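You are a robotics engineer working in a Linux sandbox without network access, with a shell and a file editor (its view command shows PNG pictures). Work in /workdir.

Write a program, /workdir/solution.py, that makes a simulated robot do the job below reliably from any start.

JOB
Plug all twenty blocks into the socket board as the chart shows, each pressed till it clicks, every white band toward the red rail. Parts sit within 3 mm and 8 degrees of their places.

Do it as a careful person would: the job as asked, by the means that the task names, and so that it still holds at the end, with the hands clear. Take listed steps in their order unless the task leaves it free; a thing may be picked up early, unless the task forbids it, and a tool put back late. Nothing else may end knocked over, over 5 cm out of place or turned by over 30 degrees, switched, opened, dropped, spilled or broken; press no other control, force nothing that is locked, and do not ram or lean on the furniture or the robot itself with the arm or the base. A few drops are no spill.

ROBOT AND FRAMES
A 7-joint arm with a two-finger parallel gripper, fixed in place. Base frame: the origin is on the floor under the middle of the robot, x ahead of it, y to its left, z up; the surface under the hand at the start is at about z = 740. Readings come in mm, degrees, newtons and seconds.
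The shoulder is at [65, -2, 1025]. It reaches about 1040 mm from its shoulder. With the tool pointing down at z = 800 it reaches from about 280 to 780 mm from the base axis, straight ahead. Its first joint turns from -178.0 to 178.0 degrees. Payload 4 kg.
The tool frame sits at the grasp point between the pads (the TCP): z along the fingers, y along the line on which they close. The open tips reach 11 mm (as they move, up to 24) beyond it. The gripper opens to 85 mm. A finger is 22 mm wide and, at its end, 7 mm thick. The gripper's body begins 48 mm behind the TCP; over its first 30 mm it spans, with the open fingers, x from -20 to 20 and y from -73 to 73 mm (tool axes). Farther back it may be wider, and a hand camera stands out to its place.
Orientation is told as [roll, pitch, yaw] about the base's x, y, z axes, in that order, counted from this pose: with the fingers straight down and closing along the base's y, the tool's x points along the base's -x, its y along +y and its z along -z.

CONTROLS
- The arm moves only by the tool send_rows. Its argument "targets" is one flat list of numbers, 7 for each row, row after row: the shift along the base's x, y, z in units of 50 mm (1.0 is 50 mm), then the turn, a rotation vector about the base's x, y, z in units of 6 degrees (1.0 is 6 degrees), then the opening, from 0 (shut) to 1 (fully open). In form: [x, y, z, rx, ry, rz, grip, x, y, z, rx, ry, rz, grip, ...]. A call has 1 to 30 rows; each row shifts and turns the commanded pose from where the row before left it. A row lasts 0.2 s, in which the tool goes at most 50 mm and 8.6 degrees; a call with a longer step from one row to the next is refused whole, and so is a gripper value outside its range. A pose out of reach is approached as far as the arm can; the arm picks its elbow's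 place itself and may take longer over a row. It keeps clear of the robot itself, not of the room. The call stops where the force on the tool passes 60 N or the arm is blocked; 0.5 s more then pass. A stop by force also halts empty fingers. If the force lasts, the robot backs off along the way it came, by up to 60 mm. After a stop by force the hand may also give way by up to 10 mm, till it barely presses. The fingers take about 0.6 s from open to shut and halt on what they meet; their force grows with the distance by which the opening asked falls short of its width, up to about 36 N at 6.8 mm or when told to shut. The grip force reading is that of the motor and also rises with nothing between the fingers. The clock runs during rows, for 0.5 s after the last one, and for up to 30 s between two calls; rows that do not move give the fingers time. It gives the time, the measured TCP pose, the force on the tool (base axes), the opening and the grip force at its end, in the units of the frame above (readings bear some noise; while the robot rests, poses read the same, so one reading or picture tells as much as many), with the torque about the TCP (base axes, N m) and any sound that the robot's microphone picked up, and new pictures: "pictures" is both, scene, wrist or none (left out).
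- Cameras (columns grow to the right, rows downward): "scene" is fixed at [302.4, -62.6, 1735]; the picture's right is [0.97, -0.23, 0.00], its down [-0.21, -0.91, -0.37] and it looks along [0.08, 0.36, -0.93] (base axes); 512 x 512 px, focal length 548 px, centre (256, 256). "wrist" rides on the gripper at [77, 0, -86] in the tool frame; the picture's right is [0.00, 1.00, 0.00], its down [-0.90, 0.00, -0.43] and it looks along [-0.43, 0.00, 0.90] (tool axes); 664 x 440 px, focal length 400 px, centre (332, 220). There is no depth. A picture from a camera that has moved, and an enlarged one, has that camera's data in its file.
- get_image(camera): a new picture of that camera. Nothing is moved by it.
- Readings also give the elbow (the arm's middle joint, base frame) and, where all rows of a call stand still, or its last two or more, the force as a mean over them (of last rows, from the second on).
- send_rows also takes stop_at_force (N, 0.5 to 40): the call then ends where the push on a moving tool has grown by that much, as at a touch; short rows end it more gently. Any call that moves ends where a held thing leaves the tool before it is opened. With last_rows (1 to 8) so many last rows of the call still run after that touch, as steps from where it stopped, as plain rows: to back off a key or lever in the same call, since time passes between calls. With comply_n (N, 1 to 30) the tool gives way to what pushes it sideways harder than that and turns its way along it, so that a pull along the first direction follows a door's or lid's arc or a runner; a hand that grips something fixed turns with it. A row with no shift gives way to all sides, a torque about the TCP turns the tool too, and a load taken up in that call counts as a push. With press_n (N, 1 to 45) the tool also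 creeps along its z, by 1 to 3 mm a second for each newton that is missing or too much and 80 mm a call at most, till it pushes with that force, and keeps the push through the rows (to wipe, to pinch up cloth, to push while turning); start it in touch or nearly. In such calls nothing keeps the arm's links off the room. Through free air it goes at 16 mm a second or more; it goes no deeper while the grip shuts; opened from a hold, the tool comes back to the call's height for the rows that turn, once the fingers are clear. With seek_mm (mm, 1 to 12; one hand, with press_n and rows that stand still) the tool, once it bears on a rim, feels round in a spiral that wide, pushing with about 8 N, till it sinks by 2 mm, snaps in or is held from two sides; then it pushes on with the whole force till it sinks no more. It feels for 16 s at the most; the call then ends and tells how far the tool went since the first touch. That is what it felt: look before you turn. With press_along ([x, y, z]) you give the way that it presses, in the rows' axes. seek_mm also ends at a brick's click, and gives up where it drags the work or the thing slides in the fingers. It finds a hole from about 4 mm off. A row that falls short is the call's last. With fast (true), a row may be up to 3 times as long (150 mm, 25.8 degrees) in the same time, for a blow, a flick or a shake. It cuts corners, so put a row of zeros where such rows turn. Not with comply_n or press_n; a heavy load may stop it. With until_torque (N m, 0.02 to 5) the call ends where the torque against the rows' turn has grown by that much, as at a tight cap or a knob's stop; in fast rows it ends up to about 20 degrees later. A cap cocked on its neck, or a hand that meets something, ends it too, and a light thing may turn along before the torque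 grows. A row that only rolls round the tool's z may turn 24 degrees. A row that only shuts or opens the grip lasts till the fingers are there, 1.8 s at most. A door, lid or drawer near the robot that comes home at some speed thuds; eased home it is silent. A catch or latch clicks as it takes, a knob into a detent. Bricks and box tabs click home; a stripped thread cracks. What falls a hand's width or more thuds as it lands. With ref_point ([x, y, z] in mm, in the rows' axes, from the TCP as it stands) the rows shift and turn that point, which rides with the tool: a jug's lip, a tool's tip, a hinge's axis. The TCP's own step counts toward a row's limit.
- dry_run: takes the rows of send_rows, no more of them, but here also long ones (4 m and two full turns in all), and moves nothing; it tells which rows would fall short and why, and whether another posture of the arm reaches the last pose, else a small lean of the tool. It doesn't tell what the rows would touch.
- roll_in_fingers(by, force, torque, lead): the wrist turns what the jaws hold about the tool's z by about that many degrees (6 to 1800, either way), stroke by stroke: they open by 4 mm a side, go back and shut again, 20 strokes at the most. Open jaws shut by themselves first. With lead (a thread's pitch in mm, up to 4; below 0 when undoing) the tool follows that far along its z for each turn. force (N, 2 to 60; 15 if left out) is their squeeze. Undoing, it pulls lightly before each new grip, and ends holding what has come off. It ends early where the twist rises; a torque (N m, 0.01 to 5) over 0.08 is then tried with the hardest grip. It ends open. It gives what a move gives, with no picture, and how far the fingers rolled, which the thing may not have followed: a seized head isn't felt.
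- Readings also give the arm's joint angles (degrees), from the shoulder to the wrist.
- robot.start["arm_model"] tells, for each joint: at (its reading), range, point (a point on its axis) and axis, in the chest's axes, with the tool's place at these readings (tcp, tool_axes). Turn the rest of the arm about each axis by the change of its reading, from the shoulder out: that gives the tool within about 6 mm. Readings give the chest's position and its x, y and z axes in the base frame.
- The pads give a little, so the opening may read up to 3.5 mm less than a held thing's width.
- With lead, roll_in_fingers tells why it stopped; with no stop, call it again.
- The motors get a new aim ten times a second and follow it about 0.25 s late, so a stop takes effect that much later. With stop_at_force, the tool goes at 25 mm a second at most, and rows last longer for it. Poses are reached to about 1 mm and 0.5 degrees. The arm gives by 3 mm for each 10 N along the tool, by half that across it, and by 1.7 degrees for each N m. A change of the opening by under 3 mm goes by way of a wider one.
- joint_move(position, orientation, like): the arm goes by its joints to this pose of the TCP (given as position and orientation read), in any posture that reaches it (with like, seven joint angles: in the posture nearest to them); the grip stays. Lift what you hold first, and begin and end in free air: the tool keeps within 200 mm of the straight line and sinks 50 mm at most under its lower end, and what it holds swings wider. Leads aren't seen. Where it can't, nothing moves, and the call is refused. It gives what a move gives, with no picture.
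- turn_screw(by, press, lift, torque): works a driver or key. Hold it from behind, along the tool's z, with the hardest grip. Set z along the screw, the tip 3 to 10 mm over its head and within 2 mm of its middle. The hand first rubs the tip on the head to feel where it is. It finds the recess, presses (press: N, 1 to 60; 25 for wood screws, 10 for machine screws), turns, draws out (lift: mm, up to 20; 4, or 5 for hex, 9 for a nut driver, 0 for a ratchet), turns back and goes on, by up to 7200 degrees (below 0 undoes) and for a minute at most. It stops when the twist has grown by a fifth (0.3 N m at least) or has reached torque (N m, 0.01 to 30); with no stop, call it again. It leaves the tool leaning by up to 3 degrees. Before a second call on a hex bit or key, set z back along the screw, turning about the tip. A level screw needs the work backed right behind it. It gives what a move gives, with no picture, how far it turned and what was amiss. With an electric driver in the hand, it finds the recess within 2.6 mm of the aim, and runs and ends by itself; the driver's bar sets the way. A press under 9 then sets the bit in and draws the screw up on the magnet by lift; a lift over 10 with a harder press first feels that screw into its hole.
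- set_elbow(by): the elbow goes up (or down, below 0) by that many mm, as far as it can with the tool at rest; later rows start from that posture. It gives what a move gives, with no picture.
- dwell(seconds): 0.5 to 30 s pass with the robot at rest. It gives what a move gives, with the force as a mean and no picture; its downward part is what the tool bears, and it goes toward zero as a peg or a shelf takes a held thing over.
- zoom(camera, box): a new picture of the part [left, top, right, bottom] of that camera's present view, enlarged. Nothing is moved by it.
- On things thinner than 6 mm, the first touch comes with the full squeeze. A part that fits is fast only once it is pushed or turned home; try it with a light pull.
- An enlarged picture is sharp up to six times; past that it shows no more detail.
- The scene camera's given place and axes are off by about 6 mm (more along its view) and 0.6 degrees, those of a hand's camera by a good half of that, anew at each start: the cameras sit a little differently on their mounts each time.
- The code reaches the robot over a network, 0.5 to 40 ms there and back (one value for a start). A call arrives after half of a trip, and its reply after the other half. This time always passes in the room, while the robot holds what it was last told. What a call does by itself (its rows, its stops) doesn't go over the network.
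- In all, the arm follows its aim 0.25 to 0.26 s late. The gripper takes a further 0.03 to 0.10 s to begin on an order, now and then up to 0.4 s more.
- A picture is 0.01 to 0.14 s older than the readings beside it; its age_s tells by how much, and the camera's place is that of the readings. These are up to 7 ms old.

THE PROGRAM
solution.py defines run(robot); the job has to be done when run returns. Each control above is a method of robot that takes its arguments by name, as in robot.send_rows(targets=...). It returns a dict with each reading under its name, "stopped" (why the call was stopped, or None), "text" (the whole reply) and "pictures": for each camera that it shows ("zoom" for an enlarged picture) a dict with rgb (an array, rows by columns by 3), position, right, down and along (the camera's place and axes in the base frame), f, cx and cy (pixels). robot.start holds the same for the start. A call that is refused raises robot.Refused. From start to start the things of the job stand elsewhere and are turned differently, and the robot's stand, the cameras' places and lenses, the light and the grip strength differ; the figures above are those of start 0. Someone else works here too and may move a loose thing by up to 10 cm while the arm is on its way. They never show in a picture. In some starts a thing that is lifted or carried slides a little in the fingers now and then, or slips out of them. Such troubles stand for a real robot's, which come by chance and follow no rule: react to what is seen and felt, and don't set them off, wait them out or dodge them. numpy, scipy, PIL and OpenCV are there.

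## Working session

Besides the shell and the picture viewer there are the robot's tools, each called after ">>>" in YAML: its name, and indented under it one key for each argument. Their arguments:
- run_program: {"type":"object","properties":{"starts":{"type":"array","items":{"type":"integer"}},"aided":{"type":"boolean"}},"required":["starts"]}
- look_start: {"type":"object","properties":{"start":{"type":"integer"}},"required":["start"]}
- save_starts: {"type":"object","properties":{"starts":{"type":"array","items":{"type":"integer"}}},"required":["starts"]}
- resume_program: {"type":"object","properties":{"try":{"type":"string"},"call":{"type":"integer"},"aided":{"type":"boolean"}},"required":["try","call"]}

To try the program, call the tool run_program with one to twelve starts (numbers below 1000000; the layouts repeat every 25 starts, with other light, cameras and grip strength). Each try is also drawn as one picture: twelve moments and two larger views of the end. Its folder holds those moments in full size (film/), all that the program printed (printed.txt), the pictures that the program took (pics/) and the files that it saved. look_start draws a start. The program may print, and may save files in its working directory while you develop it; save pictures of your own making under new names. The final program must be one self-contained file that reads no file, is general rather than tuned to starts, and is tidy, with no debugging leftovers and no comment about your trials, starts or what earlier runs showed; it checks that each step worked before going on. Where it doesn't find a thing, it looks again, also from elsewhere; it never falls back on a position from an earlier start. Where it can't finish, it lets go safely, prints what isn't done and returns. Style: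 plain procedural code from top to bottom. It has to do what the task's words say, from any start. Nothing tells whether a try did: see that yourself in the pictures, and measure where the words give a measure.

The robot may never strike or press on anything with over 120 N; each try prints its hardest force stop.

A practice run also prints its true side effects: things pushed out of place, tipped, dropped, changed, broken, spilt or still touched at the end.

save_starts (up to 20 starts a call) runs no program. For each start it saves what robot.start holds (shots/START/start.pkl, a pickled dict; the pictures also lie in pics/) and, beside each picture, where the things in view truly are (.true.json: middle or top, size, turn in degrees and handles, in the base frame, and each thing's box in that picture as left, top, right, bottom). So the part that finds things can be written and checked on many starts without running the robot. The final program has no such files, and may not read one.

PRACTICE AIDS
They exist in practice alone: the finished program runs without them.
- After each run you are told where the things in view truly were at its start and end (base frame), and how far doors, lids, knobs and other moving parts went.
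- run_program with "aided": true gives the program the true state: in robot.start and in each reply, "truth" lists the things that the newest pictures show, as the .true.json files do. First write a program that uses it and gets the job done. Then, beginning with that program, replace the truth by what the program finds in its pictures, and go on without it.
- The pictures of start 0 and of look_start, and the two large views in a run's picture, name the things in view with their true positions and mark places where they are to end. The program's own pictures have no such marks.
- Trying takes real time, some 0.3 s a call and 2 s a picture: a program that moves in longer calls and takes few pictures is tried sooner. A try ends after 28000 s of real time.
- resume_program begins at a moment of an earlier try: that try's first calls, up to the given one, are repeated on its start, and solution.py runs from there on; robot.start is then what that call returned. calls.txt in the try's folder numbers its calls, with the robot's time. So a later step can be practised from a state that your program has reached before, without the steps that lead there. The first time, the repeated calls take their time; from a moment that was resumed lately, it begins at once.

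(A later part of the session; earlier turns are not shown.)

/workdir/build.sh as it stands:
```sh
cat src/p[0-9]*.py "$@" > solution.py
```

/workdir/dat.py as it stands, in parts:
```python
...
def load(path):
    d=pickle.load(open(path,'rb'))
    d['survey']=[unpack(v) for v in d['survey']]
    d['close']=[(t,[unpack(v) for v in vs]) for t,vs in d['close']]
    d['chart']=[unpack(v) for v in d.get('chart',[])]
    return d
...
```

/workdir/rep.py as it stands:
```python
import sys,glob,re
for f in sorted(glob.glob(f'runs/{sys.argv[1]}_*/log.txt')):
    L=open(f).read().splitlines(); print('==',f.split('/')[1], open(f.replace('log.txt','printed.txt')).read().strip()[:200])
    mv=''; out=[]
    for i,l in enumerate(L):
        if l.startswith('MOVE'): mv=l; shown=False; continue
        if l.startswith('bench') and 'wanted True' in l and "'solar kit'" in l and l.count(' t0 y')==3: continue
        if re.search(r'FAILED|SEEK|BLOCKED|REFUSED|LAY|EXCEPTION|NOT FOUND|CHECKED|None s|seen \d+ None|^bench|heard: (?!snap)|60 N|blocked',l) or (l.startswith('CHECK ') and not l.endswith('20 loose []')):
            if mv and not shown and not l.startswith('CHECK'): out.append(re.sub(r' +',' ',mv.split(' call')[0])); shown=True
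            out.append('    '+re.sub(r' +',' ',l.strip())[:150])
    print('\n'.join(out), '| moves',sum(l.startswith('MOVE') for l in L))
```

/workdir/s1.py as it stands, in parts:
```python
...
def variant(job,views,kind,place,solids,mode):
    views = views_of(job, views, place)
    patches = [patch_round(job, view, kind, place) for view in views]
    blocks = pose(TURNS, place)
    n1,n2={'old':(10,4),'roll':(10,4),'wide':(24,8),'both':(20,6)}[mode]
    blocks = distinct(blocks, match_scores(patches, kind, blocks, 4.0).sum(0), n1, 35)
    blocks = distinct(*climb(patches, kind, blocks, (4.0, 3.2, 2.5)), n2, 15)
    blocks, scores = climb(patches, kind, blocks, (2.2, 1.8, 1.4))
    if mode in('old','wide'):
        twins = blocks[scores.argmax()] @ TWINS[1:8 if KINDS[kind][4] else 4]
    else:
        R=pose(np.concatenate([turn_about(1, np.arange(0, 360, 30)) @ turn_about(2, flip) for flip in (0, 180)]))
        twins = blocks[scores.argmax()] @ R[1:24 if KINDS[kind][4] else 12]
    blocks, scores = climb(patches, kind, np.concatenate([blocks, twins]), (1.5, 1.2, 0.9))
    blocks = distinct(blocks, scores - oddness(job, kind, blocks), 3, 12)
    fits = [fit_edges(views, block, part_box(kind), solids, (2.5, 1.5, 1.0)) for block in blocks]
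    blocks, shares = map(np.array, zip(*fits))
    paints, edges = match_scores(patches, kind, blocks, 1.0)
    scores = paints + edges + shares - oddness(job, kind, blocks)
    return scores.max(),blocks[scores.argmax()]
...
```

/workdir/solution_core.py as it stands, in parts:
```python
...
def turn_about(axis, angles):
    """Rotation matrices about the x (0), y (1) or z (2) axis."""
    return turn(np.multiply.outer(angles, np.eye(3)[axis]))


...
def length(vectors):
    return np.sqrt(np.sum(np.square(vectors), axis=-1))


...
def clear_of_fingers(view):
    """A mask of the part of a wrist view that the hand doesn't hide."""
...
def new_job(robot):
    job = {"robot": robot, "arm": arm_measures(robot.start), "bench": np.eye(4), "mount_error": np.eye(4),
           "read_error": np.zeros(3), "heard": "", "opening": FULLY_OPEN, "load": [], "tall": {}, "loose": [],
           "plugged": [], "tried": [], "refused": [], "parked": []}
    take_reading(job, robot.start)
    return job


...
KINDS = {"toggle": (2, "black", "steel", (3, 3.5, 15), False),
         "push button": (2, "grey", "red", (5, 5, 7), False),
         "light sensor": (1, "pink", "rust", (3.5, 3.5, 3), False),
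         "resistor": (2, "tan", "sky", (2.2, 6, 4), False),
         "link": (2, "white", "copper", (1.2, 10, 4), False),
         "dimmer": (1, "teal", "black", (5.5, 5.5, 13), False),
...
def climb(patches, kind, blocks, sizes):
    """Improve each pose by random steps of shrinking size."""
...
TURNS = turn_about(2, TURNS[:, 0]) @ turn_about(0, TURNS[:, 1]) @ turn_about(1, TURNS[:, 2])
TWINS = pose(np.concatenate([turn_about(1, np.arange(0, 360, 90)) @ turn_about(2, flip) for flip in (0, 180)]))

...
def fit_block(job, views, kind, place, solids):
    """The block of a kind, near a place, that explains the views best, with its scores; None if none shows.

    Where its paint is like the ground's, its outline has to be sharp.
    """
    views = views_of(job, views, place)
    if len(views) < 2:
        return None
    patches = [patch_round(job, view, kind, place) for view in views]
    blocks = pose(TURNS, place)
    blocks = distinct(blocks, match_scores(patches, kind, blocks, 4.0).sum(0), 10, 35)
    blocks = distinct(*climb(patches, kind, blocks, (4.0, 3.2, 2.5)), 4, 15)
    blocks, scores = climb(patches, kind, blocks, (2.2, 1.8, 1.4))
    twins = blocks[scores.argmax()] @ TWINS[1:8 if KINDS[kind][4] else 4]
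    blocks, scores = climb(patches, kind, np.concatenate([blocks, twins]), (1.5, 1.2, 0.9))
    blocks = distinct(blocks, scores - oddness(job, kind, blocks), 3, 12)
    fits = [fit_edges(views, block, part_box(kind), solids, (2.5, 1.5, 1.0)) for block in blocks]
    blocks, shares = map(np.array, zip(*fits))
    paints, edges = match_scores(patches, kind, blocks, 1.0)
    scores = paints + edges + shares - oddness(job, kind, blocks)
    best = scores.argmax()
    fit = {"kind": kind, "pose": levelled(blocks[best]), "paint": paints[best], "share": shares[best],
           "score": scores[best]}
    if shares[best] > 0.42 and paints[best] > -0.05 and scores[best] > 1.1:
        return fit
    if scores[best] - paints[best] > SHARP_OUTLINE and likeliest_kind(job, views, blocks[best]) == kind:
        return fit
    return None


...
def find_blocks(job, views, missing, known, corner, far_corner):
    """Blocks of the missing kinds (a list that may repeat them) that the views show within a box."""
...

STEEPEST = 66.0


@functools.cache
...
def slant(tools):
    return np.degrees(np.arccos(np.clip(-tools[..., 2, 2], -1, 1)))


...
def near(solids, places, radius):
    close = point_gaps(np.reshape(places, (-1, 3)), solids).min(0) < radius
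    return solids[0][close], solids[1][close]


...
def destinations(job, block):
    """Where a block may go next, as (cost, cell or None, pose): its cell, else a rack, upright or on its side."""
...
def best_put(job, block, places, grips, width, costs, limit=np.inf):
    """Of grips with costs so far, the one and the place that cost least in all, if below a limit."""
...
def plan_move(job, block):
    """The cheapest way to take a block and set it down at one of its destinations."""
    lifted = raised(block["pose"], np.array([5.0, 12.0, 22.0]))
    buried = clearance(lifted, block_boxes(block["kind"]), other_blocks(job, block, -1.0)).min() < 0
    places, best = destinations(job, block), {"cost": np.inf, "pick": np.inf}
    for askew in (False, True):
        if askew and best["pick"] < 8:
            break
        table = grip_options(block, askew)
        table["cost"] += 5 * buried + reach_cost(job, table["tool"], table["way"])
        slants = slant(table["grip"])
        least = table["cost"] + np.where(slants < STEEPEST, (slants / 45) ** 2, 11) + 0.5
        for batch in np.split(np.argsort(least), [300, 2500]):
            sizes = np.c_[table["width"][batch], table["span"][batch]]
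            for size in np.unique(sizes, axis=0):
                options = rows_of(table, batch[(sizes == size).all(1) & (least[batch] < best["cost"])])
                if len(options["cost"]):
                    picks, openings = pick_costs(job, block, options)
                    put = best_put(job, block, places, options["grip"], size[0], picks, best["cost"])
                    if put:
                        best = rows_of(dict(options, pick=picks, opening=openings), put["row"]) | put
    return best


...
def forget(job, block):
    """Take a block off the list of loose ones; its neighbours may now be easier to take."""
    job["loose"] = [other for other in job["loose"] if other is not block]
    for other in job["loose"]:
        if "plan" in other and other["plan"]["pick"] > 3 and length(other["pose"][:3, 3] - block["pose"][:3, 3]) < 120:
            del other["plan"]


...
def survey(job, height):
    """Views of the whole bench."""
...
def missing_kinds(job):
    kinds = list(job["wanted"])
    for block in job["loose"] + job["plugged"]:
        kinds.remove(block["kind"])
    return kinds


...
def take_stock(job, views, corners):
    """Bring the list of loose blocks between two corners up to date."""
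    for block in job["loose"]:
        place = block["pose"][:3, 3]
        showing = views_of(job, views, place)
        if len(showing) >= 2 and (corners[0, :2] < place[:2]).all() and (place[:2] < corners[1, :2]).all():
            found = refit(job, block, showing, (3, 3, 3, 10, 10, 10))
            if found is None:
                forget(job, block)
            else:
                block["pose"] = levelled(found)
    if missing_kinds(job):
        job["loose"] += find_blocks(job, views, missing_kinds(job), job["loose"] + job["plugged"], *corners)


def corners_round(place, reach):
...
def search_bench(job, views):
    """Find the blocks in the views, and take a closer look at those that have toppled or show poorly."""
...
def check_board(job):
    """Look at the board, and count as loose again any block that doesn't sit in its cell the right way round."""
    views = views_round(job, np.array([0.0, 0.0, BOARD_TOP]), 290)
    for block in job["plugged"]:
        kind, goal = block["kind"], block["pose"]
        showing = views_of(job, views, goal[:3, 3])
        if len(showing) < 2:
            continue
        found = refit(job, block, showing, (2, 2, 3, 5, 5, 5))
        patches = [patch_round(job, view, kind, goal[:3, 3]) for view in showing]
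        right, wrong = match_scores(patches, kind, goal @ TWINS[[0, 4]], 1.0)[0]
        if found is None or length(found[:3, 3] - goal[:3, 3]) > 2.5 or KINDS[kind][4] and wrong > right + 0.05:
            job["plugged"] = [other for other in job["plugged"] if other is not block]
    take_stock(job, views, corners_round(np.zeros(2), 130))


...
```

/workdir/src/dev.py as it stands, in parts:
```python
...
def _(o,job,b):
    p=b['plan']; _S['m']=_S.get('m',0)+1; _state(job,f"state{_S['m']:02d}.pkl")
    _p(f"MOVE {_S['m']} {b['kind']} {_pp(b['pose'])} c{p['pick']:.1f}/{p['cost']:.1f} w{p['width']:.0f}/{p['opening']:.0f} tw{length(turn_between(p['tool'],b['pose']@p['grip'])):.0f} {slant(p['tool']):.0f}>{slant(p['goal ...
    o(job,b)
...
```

```bash
cd /workdir && cp -r src src_021 && python - <<'EOF'
import re
def sub(f,a,b):
    s=open(f).read(); assert s.count(a)==1,(f,a,s.count(a)); open(f,'w').write(s.replace(a,b))
f='src/p4_blocks.py'
sub(f,"turn_about(1, np.arange(0, 360, 90)) @ turn_about(2, flip)","turn_about(1, np.arange(0, 360, 30)) @ turn_about(2, flip)")
sub(f,"4.0).sum(0), 10, 35)","4.0).sum(0), 22, 35)")
sub(f,"(4.0, 3.2, 2.5)), 4, 15)","(4.0, 3.2, 2.5)), 7, 15)")
sub(f,"""    twins = blocks[scores.argmax()] @ TWINS[1:8 if KINDS[kind][4] else 4]
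    blocks, scores = climb(patches, kind, np.concatenate([blocks, twins]), (1.5, 1.2, 0.9))
""","""    twins = blocks[scores.argmax()] @ TWINS[1:24 if KINDS[kind][4] else 12]
    earlier = [seen for name, seen in job["last_seen"] if name == kind and length(seen[:3, 3] - place) < 20]
    blocks, scores = climb(patches, kind, np.array([*blocks, *twins, *earlier]), (1.5, 1.2, 0.9))
""")
sub('src/p7_look.py',"TWINS[[0, 4]]","TWINS[[0, 12]]")
sub('src/p2_bench.py','"refused": [], "parked": []}','"refused": [], "parked": [], "last_seen": []}')
f='src/p6_plan.py'
sub(f,"""    job["loose"] = [other for other in job["loose"] if other is not block]
""","""    job["loose"] = [other for other in job["loose"] if other is not block]
    job["last_seen"].append((block["kind"], block["pose"]))
""")
sub(f,"STEEPEST = 66.0\n","STEEPEST = 66.0\nLAY_DOWN_COST = 40.0\n")
sub(f,'''"""The cheapest way to take a block and set it down at one of its destinations."""''','''"""The cheapest way to take a block to one of its destinations or, failing that, only to lift it out."""''')
sub(f,"""        if askew and best["pick"] < 8:""","""        if askew and best["pick"] < 8 and best["cost"] < LAY_DOWN_COST:""")
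sub(f,"""                    put = best_put(job, block, places, options["grip"], size[0], picks, best["cost"])
                    if put:
""","""                    put = (best_put(job, block, places, options["grip"], size[0], picks, best["cost"])
                           or {"cost": picks.min() + LAY_DOWN_COST, "row": picks.argmin()})
                    if put["cost"] < best["cost"]:
""")
sub('src/p8_work.py',"""            break
        if missing_kinds(job):
            search_bench(job, survey(job, height))
""","""            break
        for block in [block for block in job["loose"] if "plan" in block]:
            forget(job, block)
        if missing_kinds(job):
            search_bench(job, survey(job, height))
""")
sub('src/dev.py',"{slant(p['goal']@p['grip']):.0f} cell {p['cell']}","{slant(p.get('goal',np.eye(4))@p['grip']):.0f} cell {p.get('cell','LAYONLY')}")
EOF
cat src/p[0-9]*.py > solution_core.py && cat > s2.py <<'EOF'
from solution_core import *
from dat import *
import time
r='runs/021_start194'
job=pickle.load(open(f'{r}/job.pkl','rb')); job.update(pickle.load(open(f'{r}/statez.pkl','rb'))); job['last_seen']=[]
for b in job['loose']:
    t=time.time(); p=plan_move(job,b); print(b['kind'],{k:(np.round(v,1).tolist() if k not in('grip','tool','goal') else 0) for k,v in p.items() if v is not None},time.time()-t, slant(p['tool']) if 'tool' in p else '')
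print([ (f[:3,3].round(),h) for f,h in zip(*near(job['supports'],job['loose'][0]['pose'][:3,3],40))])
d=load(f'{r}/find04.pkl'); V=d['survey']
for v in V: v['clear']=clear_of_fingers(v)
for b in find_blocks(job,V,d['missing'],[dict(kind=k,pose=P) for k,P in d['known']],*d['corners']): print(b['kind'],b['pose'].round(2),b['score']); job['loose']=[b]; p=plan_move(job,b); print(p['pick'],p['cost'])
EOF
python s2.py
```

```text
resistor {'grip': 0, 'width': 34.0, 'tool': 0, 'span': 34.0, 'way': [-0.0, -0.0, 1.0], 'cost': 42.7, 'pick': 2.7, 'opening': 47.0, 'row': 277} 4.407273054122925 7.500278697916017
[(array([0., 0., 0.]), array([104.5, 111. ,  20. ])), (array([143., -19.,  -2.]), array([  6. , 155. ,  18.5])), (array([178., -19.,  -2.]), array([ 23. , 155. ,  18.5]))]
resistor [[-3.8000e-01  0.0000e+00 -9.3000e-01  1.1575e+02]
 [ 1.0000e-02 -1.0000e+00 -0.0000e+00  7.2790e+01]
 [-9.3000e-01 -1.0000e-02  3.8000e-01  1.1370e+01]
 [ 0.0000e+00  0.0000e+00  0.0000e+00  1.0000e+00]] 2.106861461381741
4.806246224772315 16.011095112769215
```

```bash
cd /workdir && python rep.py 021 | grep -v "push SEEK.*snap" | awk '/^MOVE/{m=$0; next} {if(m && $0 !~ /CHECK|^==/){print m}; m=""; print}' | cut -c1-140 | head -150
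```

```text
== 021_start175 
    leg FAILED ['straight'] [ 53. 9. -10. 121. 12. 26. -20.] [ 37. 7. -2. 123. 6. 26. -11.] None
    joints FAILED [20. 48. 2. 46. -1. 61. -1.] [121. 15. 0. 132. 31. 35. -74.] [ 94. 23. -1. 111. 24. 42. -56.] 179.5
    leg FAILED ['joints'] [20. 48. 2. 46. -1. 61. -1.] [ 94. 23. -1. 111. 24. 42. -56.] None
    leg FAILED ['straight'] [ 94. 23. -1. 111. 24. 42. -56.] [ 77. 25. -54. 129. 53. 50. -97.] None
    joints FAILED [ 77. 25. -54. 129. 52. 50. -96.] [121. 15. 0. 132. 31. 35. -74.] [ 77. 25. -54. 129. 52. 50. -96.] 13.3
    leg FAILED ['joints'] [ 77. 25. -54. 129. 52. 50. -96.] [ 77. 25. -54. 129. 52. 50. -96.] None
    leg FAILED ['joints', 'straight'] [ 77. 25. -54. 129. 52. 50. -96.] [ 84. 9. -25. 135. 39. 36. -74.] None
    leg FAILED ['straight', 'straight'] [ 84. 9. -25. 135. 39. 36. -74.] [ 84. 9. -24. 135. 38. 36. -72.] None
    travel FAILED [-263.8 -313.1 132.5] t163 y-64 calls 9 85.8 [ 84.5 9.1 -23.5 134.6 38. 35.6 -72.4]
    CHECKED 20 call 505 t 976.8 real 973 cpu 124 | moves 21
== 021_start181 
MOVE 13 link [273.4 92. 23. ] t0 y-39 c1.4/2.1 w18/31 tw0 15>15 cell 14
    refit link 1 [88] None s0.02 p-0.86 e0.00
    TAKE FAILED
MOVE 21 green lamp [-178.2 -77.1 26. ] t90 y-180 c4.5/9.5 w34/47 tw0 60>30 cell 7
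    set_down None [-152. -137.2 25. ] t0 y-180 BLOCKED [ 0.8 -1.3 21.2 0.2 0.9 0. ] [-0.3 -0.6 -0.4]
MOVE 25 diode [-303.1 -23.1 10.5] t103 y133 c19.3/25.8 w34/47 tw0 58>45 cell None
    TAKE FAILED
    CHECKED 20 call 619 t 1226.4 real 1189 cpu 161 | moves 28
== 021_start183 
    leg FAILED ['straight'] [21. 68. 5. 24. -4. 92. -1.] [ 82. 46. 4. 71. 14. 54. -28.] None
    CHECKED 20 call 597 t 1085.0 real 1045 cpu 132 | moves 24
== 021_start184 
    CHECKED 20 call 499 t 987.4 real 982 cpu 119 | moves 23
== 021_start186 
    leg FAILED ['straight'] [ 3. 22. -5. 90. 2. 73. -2.] [ 15. 13. -12. 103. 3. 70. -8.] None
    leg FAILED ['straight'] [ 4. 44. -7. 62. 8. 49. -5.] [12. 34. -9. 82. 10. 39. -9.] None
    leg FAILED ['straight'] [ 20. 23. 24. 120. -13. 43. 14.] [39. 42. 28. 85. -8. 46. -9.] None
    CHECKED 20 call 562 t 996.1 real 1004 cpu 131 | moves 23
== 021_start189 
    CHECKED 20 call 533 t 1049.2 real 1054 cpu 130 | moves 23
== 021_start193 
    joints FAILED [ 19. 60. -10. 22. 11. 74. -4.] [104. 28. 0. 108. 25. 39. -50.] [ 93. 32. -2. 97. 24. 44. -44.] 94.5
    leg FAILED ['joints'] [ 19. 60. -10. 22. 11. 74. -4.] [ 93. 32. -2. 97. 24. 44. -44.] None
MOVE 20 green lamp [276.5 156.1 23. ] t0 y131 c3.2/4.5 w18/31 tw0 38>38 cell 7
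    push SEEK [-0. 0.3 19.6 -0.5 -0.1 -0.2] left 2.7 [4. 0.3 8.2]
MOVE 21 bulb [-293.8 -128.4 9. ] t90 y-142 c18.5/24.4 w34/47 tw0 38>52 cell 19
    TAKE FAILED
    joints FAILED [104. 48. -0. 88. 39. 65. 44.] [107. 24. 0. 100. 21. 51. -46.] [105. 40. 0. 93. 32. 60. 10.] 97.4
    leg FAILED ['joints'] [104. 48. -0. 88. 39. 65. 44.] [105. 40. 0. 93. 32. 60. 10.] None
    CHECKED 20 call 549 t 1046.2 real 1054 cpu 141 | moves 24
== 021_start194 Not done: these blocks are not plugged in: resistor
MOVE 18 green lamp [288.3 59. 23. ] t0 y-136 c1.7/6.2 w34/47 tw0 8>8 cell 7
    set_down 7 [-42. -75. 28.] t0 y-0 BLOCKED [-0.1 0.8 21.9 -1.4 2. -0.1] [-0.6 0.1 -0.9]
    CHECK 19 loose [('resistor', '[117.5 72.9 11.1] t180 y180')]
    CHECKED 19 call 537 t 1051.0 real 1019 cpu 141
    CHECK 19 loose [('resistor', '[117.5 72.9 11.1] t180 y180')]
    CHECKED 19 call 546 t 1071.8 real 1035 cpu 146
    CHECK 19 loose [('resistor', '[117.5 72.9 11.1] t180 y180')]
    CHECKED 19 call 555 t 1093.5 real 1053 cpu 153
    CHECK 19 loose [('resistor', '[117.5 72.9 11.1] t180 y180')]
    CHECKED 19 call 564 t 1115.7 real 1070 cpu 159 | moves 22
== 021_start196 
    joints FAILED [21. 44. -4. 54. 5. 57. -5.] [124. 23. 0. 117. 28. 37. -58.] [ 85. 31. -2. 94. 20. 44. -39.] 297.3
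    leg FAILED ['joints'] [21. 44. -4. 54. 5. 57. -5.] [ 85. 31. -2. 94. 20. 44. -39.] None
    joints FAILED [ 90. 31. -46. 116. 53. 51. -81.] [ 103. 20. 0. 140. 105. 5. -118.] [ 91. 32. -42. 118. 61. 47. -86.] 94.8
    leg FAILED ['joints'] [ 90. 31. -46. 116. 53. 51. -81.] [ 91. 32. -42. 118. 61. 47. -86.] None
MOVE 23 power resistor [-291.3 -208.4 9. ] t90 y25 c11.1/17.4 w34/47 tw0 30>60 cell 17
    joints FAILED [ 59. 41. -1. 88. 0. 52. -15.] [114. 41. 0. 86. 22. 76. 37.] [106. 41. -2. 86. 20. 73. 29.] 36.1
    leg FAILED ['joints', 'straight'] [ 59. 41. -1. 88. 0. 52. -15.] [106. 41. -2. 86. 20. 73. 29.] None
    TAKE FAILED
    joints FAILED [111. 46. -5. 89. 27. 70. 32.] [127. 19. 0. 110. 22. 49. -53.] [113. 42. -4. 91. 26. 67. 22.] 137.2
    leg FAILED ['joints'] [111. 46. -5. 89. 27. 70. 32.] [113. 42. -4. 91. 26. 67. 22.] None
    CHECKED 20 call 647 t 1300.2 real 1197 cpu 166 | moves 28
== 021_start219 
    CHECKED 20 call 575 t 1144.9 real 1094 cpu 141 | moves 24
```

```bash
cd /workdir && sh build.sh src/dev.py && python -c "
import ast;ast.parse(open('solution.py').read())" && rm -f log.txt && cat src/p5*.py
```

```text
# ---------------------------------------------------------------- the chart, the racks and other things

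CHART_LEAN = pose(turn_about(0, 60))
CHART_ICONS = grid(np.arange(5) * 78.9 - 179.7, 235.4 - np.arange(4) * 60.0, [0])
RACK_TOP = 17.0
RACK_SLOTS = (-26.0, 26.0)
PANEL_LEAN = pose(turn_about(0, 30), (0, 0, 108))
CLUTTER_STEP = 6.0
CLUTTER_SPANS = [np.arange(low, high, CLUTTER_STEP) for low, high in ((-460, 520), (-234, 330), (3, 48))]


def locate(views, images, marks, middle, ranges, steps):
    """The pose on the table at which marks (points, weight, channel) collect most of the images."""
    best, steps = np.array(middle, float), np.array(steps, float)
    moves = grid(*[np.arange(-reach, reach + 0.01, step) for reach, step in zip(ranges, steps)])
    for _ in range(4):
        tries = best + moves
        scores = np.zeros(len(tries))
        for part in np.array_split(np.arange(len(tries)), len(tries) // 4000 + 1):
            frames = pose(turn_about(2, tries[part, 2]), tries[part] * (1, 1, 0))
            for points, weight, channel in marks:
                total, count = 0.0, 0.0
                for view, image in zip(views, images):
                    pixels = project(view, placed(frames, points))
                    clear = sample(view["clear"], pixels) > 250
                    total, count = total + sample(image[channel], pixels) * clear, count + clear
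                scores[part] += weight * np.mean(total / np.maximum(count, 1), 1)
        best = tries[scores >= scores.max() - 0.01].mean(0)
        steps = steps / 2
        moves = grid(*[np.arange(-3, 4)] * 3) * steps
    return pose(turn_about(2, best[2]), best * (1, 1, 0)), scores.max()


def tints(job, view):
    """How red and how blue each pixel of a view is, from 0 to 1."""
    red, green, blue = np.moveaxis(np.log(view["rgb"] * job["gain"] + 8, dtype=np.float32), 2, 0)
    return [cv2.blur(np.clip(share, 0, 1), (3, 3))
            for share in ((red - np.maximum(green, blue) - 0.25) / 0.4, (blue - red - 0.15) / 0.15)]


def find_chart(job, views):
    """The pose of the chart's foot, from its red and its blue line, and how well they match."""
    marks = []
    for channel, height in enumerate((271.4, 20.3)):
        for xs, weight in ((np.linspace(-170, 170, 7), 0.3), ((-192, 192), 0.2), ((-204, 204), -0.2)):
            marks.append((placed(CHART_LEAN, grid(xs, [height], [0])), weight, channel))
    return locate(views, [tints(job, view) for view in views], marks, (0, 240, 0), (140, 100, 21), (14, 5, 1.5))


def find_rack(views, side):
    """The pose of the rack on one side of the board, from its two dark slots, and how well they match."""
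    views = [view for view in views if length(view["camera"][:2, 3] - (170 * side, 0)) < 230]
    greys = [np.log(view["rgb"][..., 0] + np.float32(8)) for view in views]
    images = [[cv2.blur(np.clip(cv2.morphologyEx(grey, cv2.MORPH_BLACKHAT, np.ones((17, 17))) / 0.6, 0, 1), (3, 3))]
              for grey in greys]
    marks = [(grid(RACK_SLOTS, np.linspace(-130, 130, 6), [RACK_TOP]), 0.7, 0),
             (grid(RACK_SLOTS, (-151, 151), [RACK_TOP]), 0.3, 0), (grid(RACK_SLOTS, (-159, 159), [RACK_TOP]), -0.3, 0),
             (grid((-31, -21, 21, 31), (-100, 0, 100), [RACK_TOP]), -0.5, 0)]
    return locate(views, images, marks, (180 * side, 0, 0), (36, 60, 6), (3, 12, 1.5))


def find_solar_panel(job, views):
    """The pose of the solar panel that stands on the bench, from its blue face, and how well that matches."""
    views = [view for view in views if abs(view["camera"][0, 3]) > 200]
    images = [[cv2.morphologyEx(tints(job, view)[1], cv2.MORPH_CLOSE, np.ones((7, 7)))] for view in views]
    rim = np.vstack([grid((-61, 61), (-30, -10, 10, 30), [0]), grid((-40, 0, 40), (-47, 47), [0])])
    marks = [(placed(PANEL_LEAN, grid(np.linspace(-52, 52, 5), np.linspace(-37, 37, 4), [0])), 1.0, 0),
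             (placed(PANEL_LEAN, rim), -0.6, 0)]
    return locate(views, images, marks, (350, 100, 0), (140, 160, 8), (7, 8, 8))


def read_chart(job, views, chart):
    """The kind of block that each cell of the board takes, by the colours of the chart's icons."""
    kinds = [kind for kind in KINDS for _ in range(KINDS[kind][0])]
    spots = np.vstack([grid(np.linspace(-9, 9, 5), (-22, -20), [0]), grid((-11.3, 11.3), (-14, -8, 0, 8), [0])])
    costs = []
    for icon in CHART_ICONS:
        colours = colours_at(views, placed(chart @ CHART_LEAN, icon + spots))
        if len(colours) < 6:
            return None
        bins = colour_bins(colours * job["gain"])
        costs.append([-np.log(job["paints"][KINDS[kind][1]][bins] + 1e-7).mean() for kind in kinds])
    return [kinds[index] for index in linear_sum_assignment(costs)[1]]


def learn_clutter(job, views):
    """Map the height of the other things on the table: of all that looks coloured or dark from every side."""
    places = grid(*CLUTTER_SPANS)
    odd, seen = np.zeros((2, len(places)))
    for view in views:
        red, green, blue = logs = np.moveaxis(np.log(view["rgb"] * job["gain"] + 12, dtype=np.float32), 2, 0)
        mask = np.float32((np.hypot(red - green, (red + green) / 2 - blue - 0.05) > 0.25) | (logs.max(0) < 4.15))
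        pixels = project(view, places)
        clear = sample(view["clear"], pixels) > 250
        seen += clear
        odd += clear * sample(cv2.morphologyEx(mask, cv2.MORPH_CLOSE, np.ones((5, 5))), pixels)
    solid, known = (seen >= 2) & (odd > 0.9 * seen), np.zeros(len(places), bool)
    known[solid] = point_gaps(places[solid], joined(*job["fixed"].values(), other_blocks(job, None))).min(1) < 4
    solid, known = (cells.reshape([len(span) for span in CLUTTER_SPANS]) for cells in (solid, known))
    job["clutter"] = np.float32(CLUTTER_STEP * solid.cumprod(2).sum(2) * ~known.any(2))


def furnish(job, chart, racks, panel):
    """Note the room that the found things take."""
    job["racks"] = racks
    job["tall"] = {"chart": joined(boxes([(-212, 212, -5, 309, -12, 1)], chart @ CHART_LEAN),
                                   boxes([(-212, 212, 5, 215, 0, 8), (-150, 150, 60, 200, 0, 100)], chart))}
    if panel is not None:
        job["tall"]["solar kit"] = joined(
            boxes([(-61, 61, -46, 46, -6, 2)], panel @ PANEL_LEAN),
            boxes([(-52, 52, -52, 42, 0, 85), (52, 400, -52, 60, 0, 90), (20, 400, 85, 300, 0, 30)], panel),
            boxes([(25, 400, 0, 320, -40, 3)], panel @ pose(origin=(0, 85, 0)) @ CHART_LEAN))
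    job["fixed"] = {"racks": joined(boxes([]), *[boxes([(-41, 41, -155, 155, 0, RACK_TOP)], rack) for rack in racks]),
                    "board": boxes([(-104.5, 104.5, -111, 111, 0, BOARD_TOP)]), "tall": joined(*job["tall"].values())}
    bars = [(x0, x1, -155, 155, -20, RACK_TOP) for x0, x1 in ((-41, -29), (-23, 23), (29, 41))]
    job["supports"] = joined(boxes([(-104.5, 104.5, -111, 111, -20, BOARD_TOP)]),
                             *[boxes(bars, rack) for rack in racks])
```

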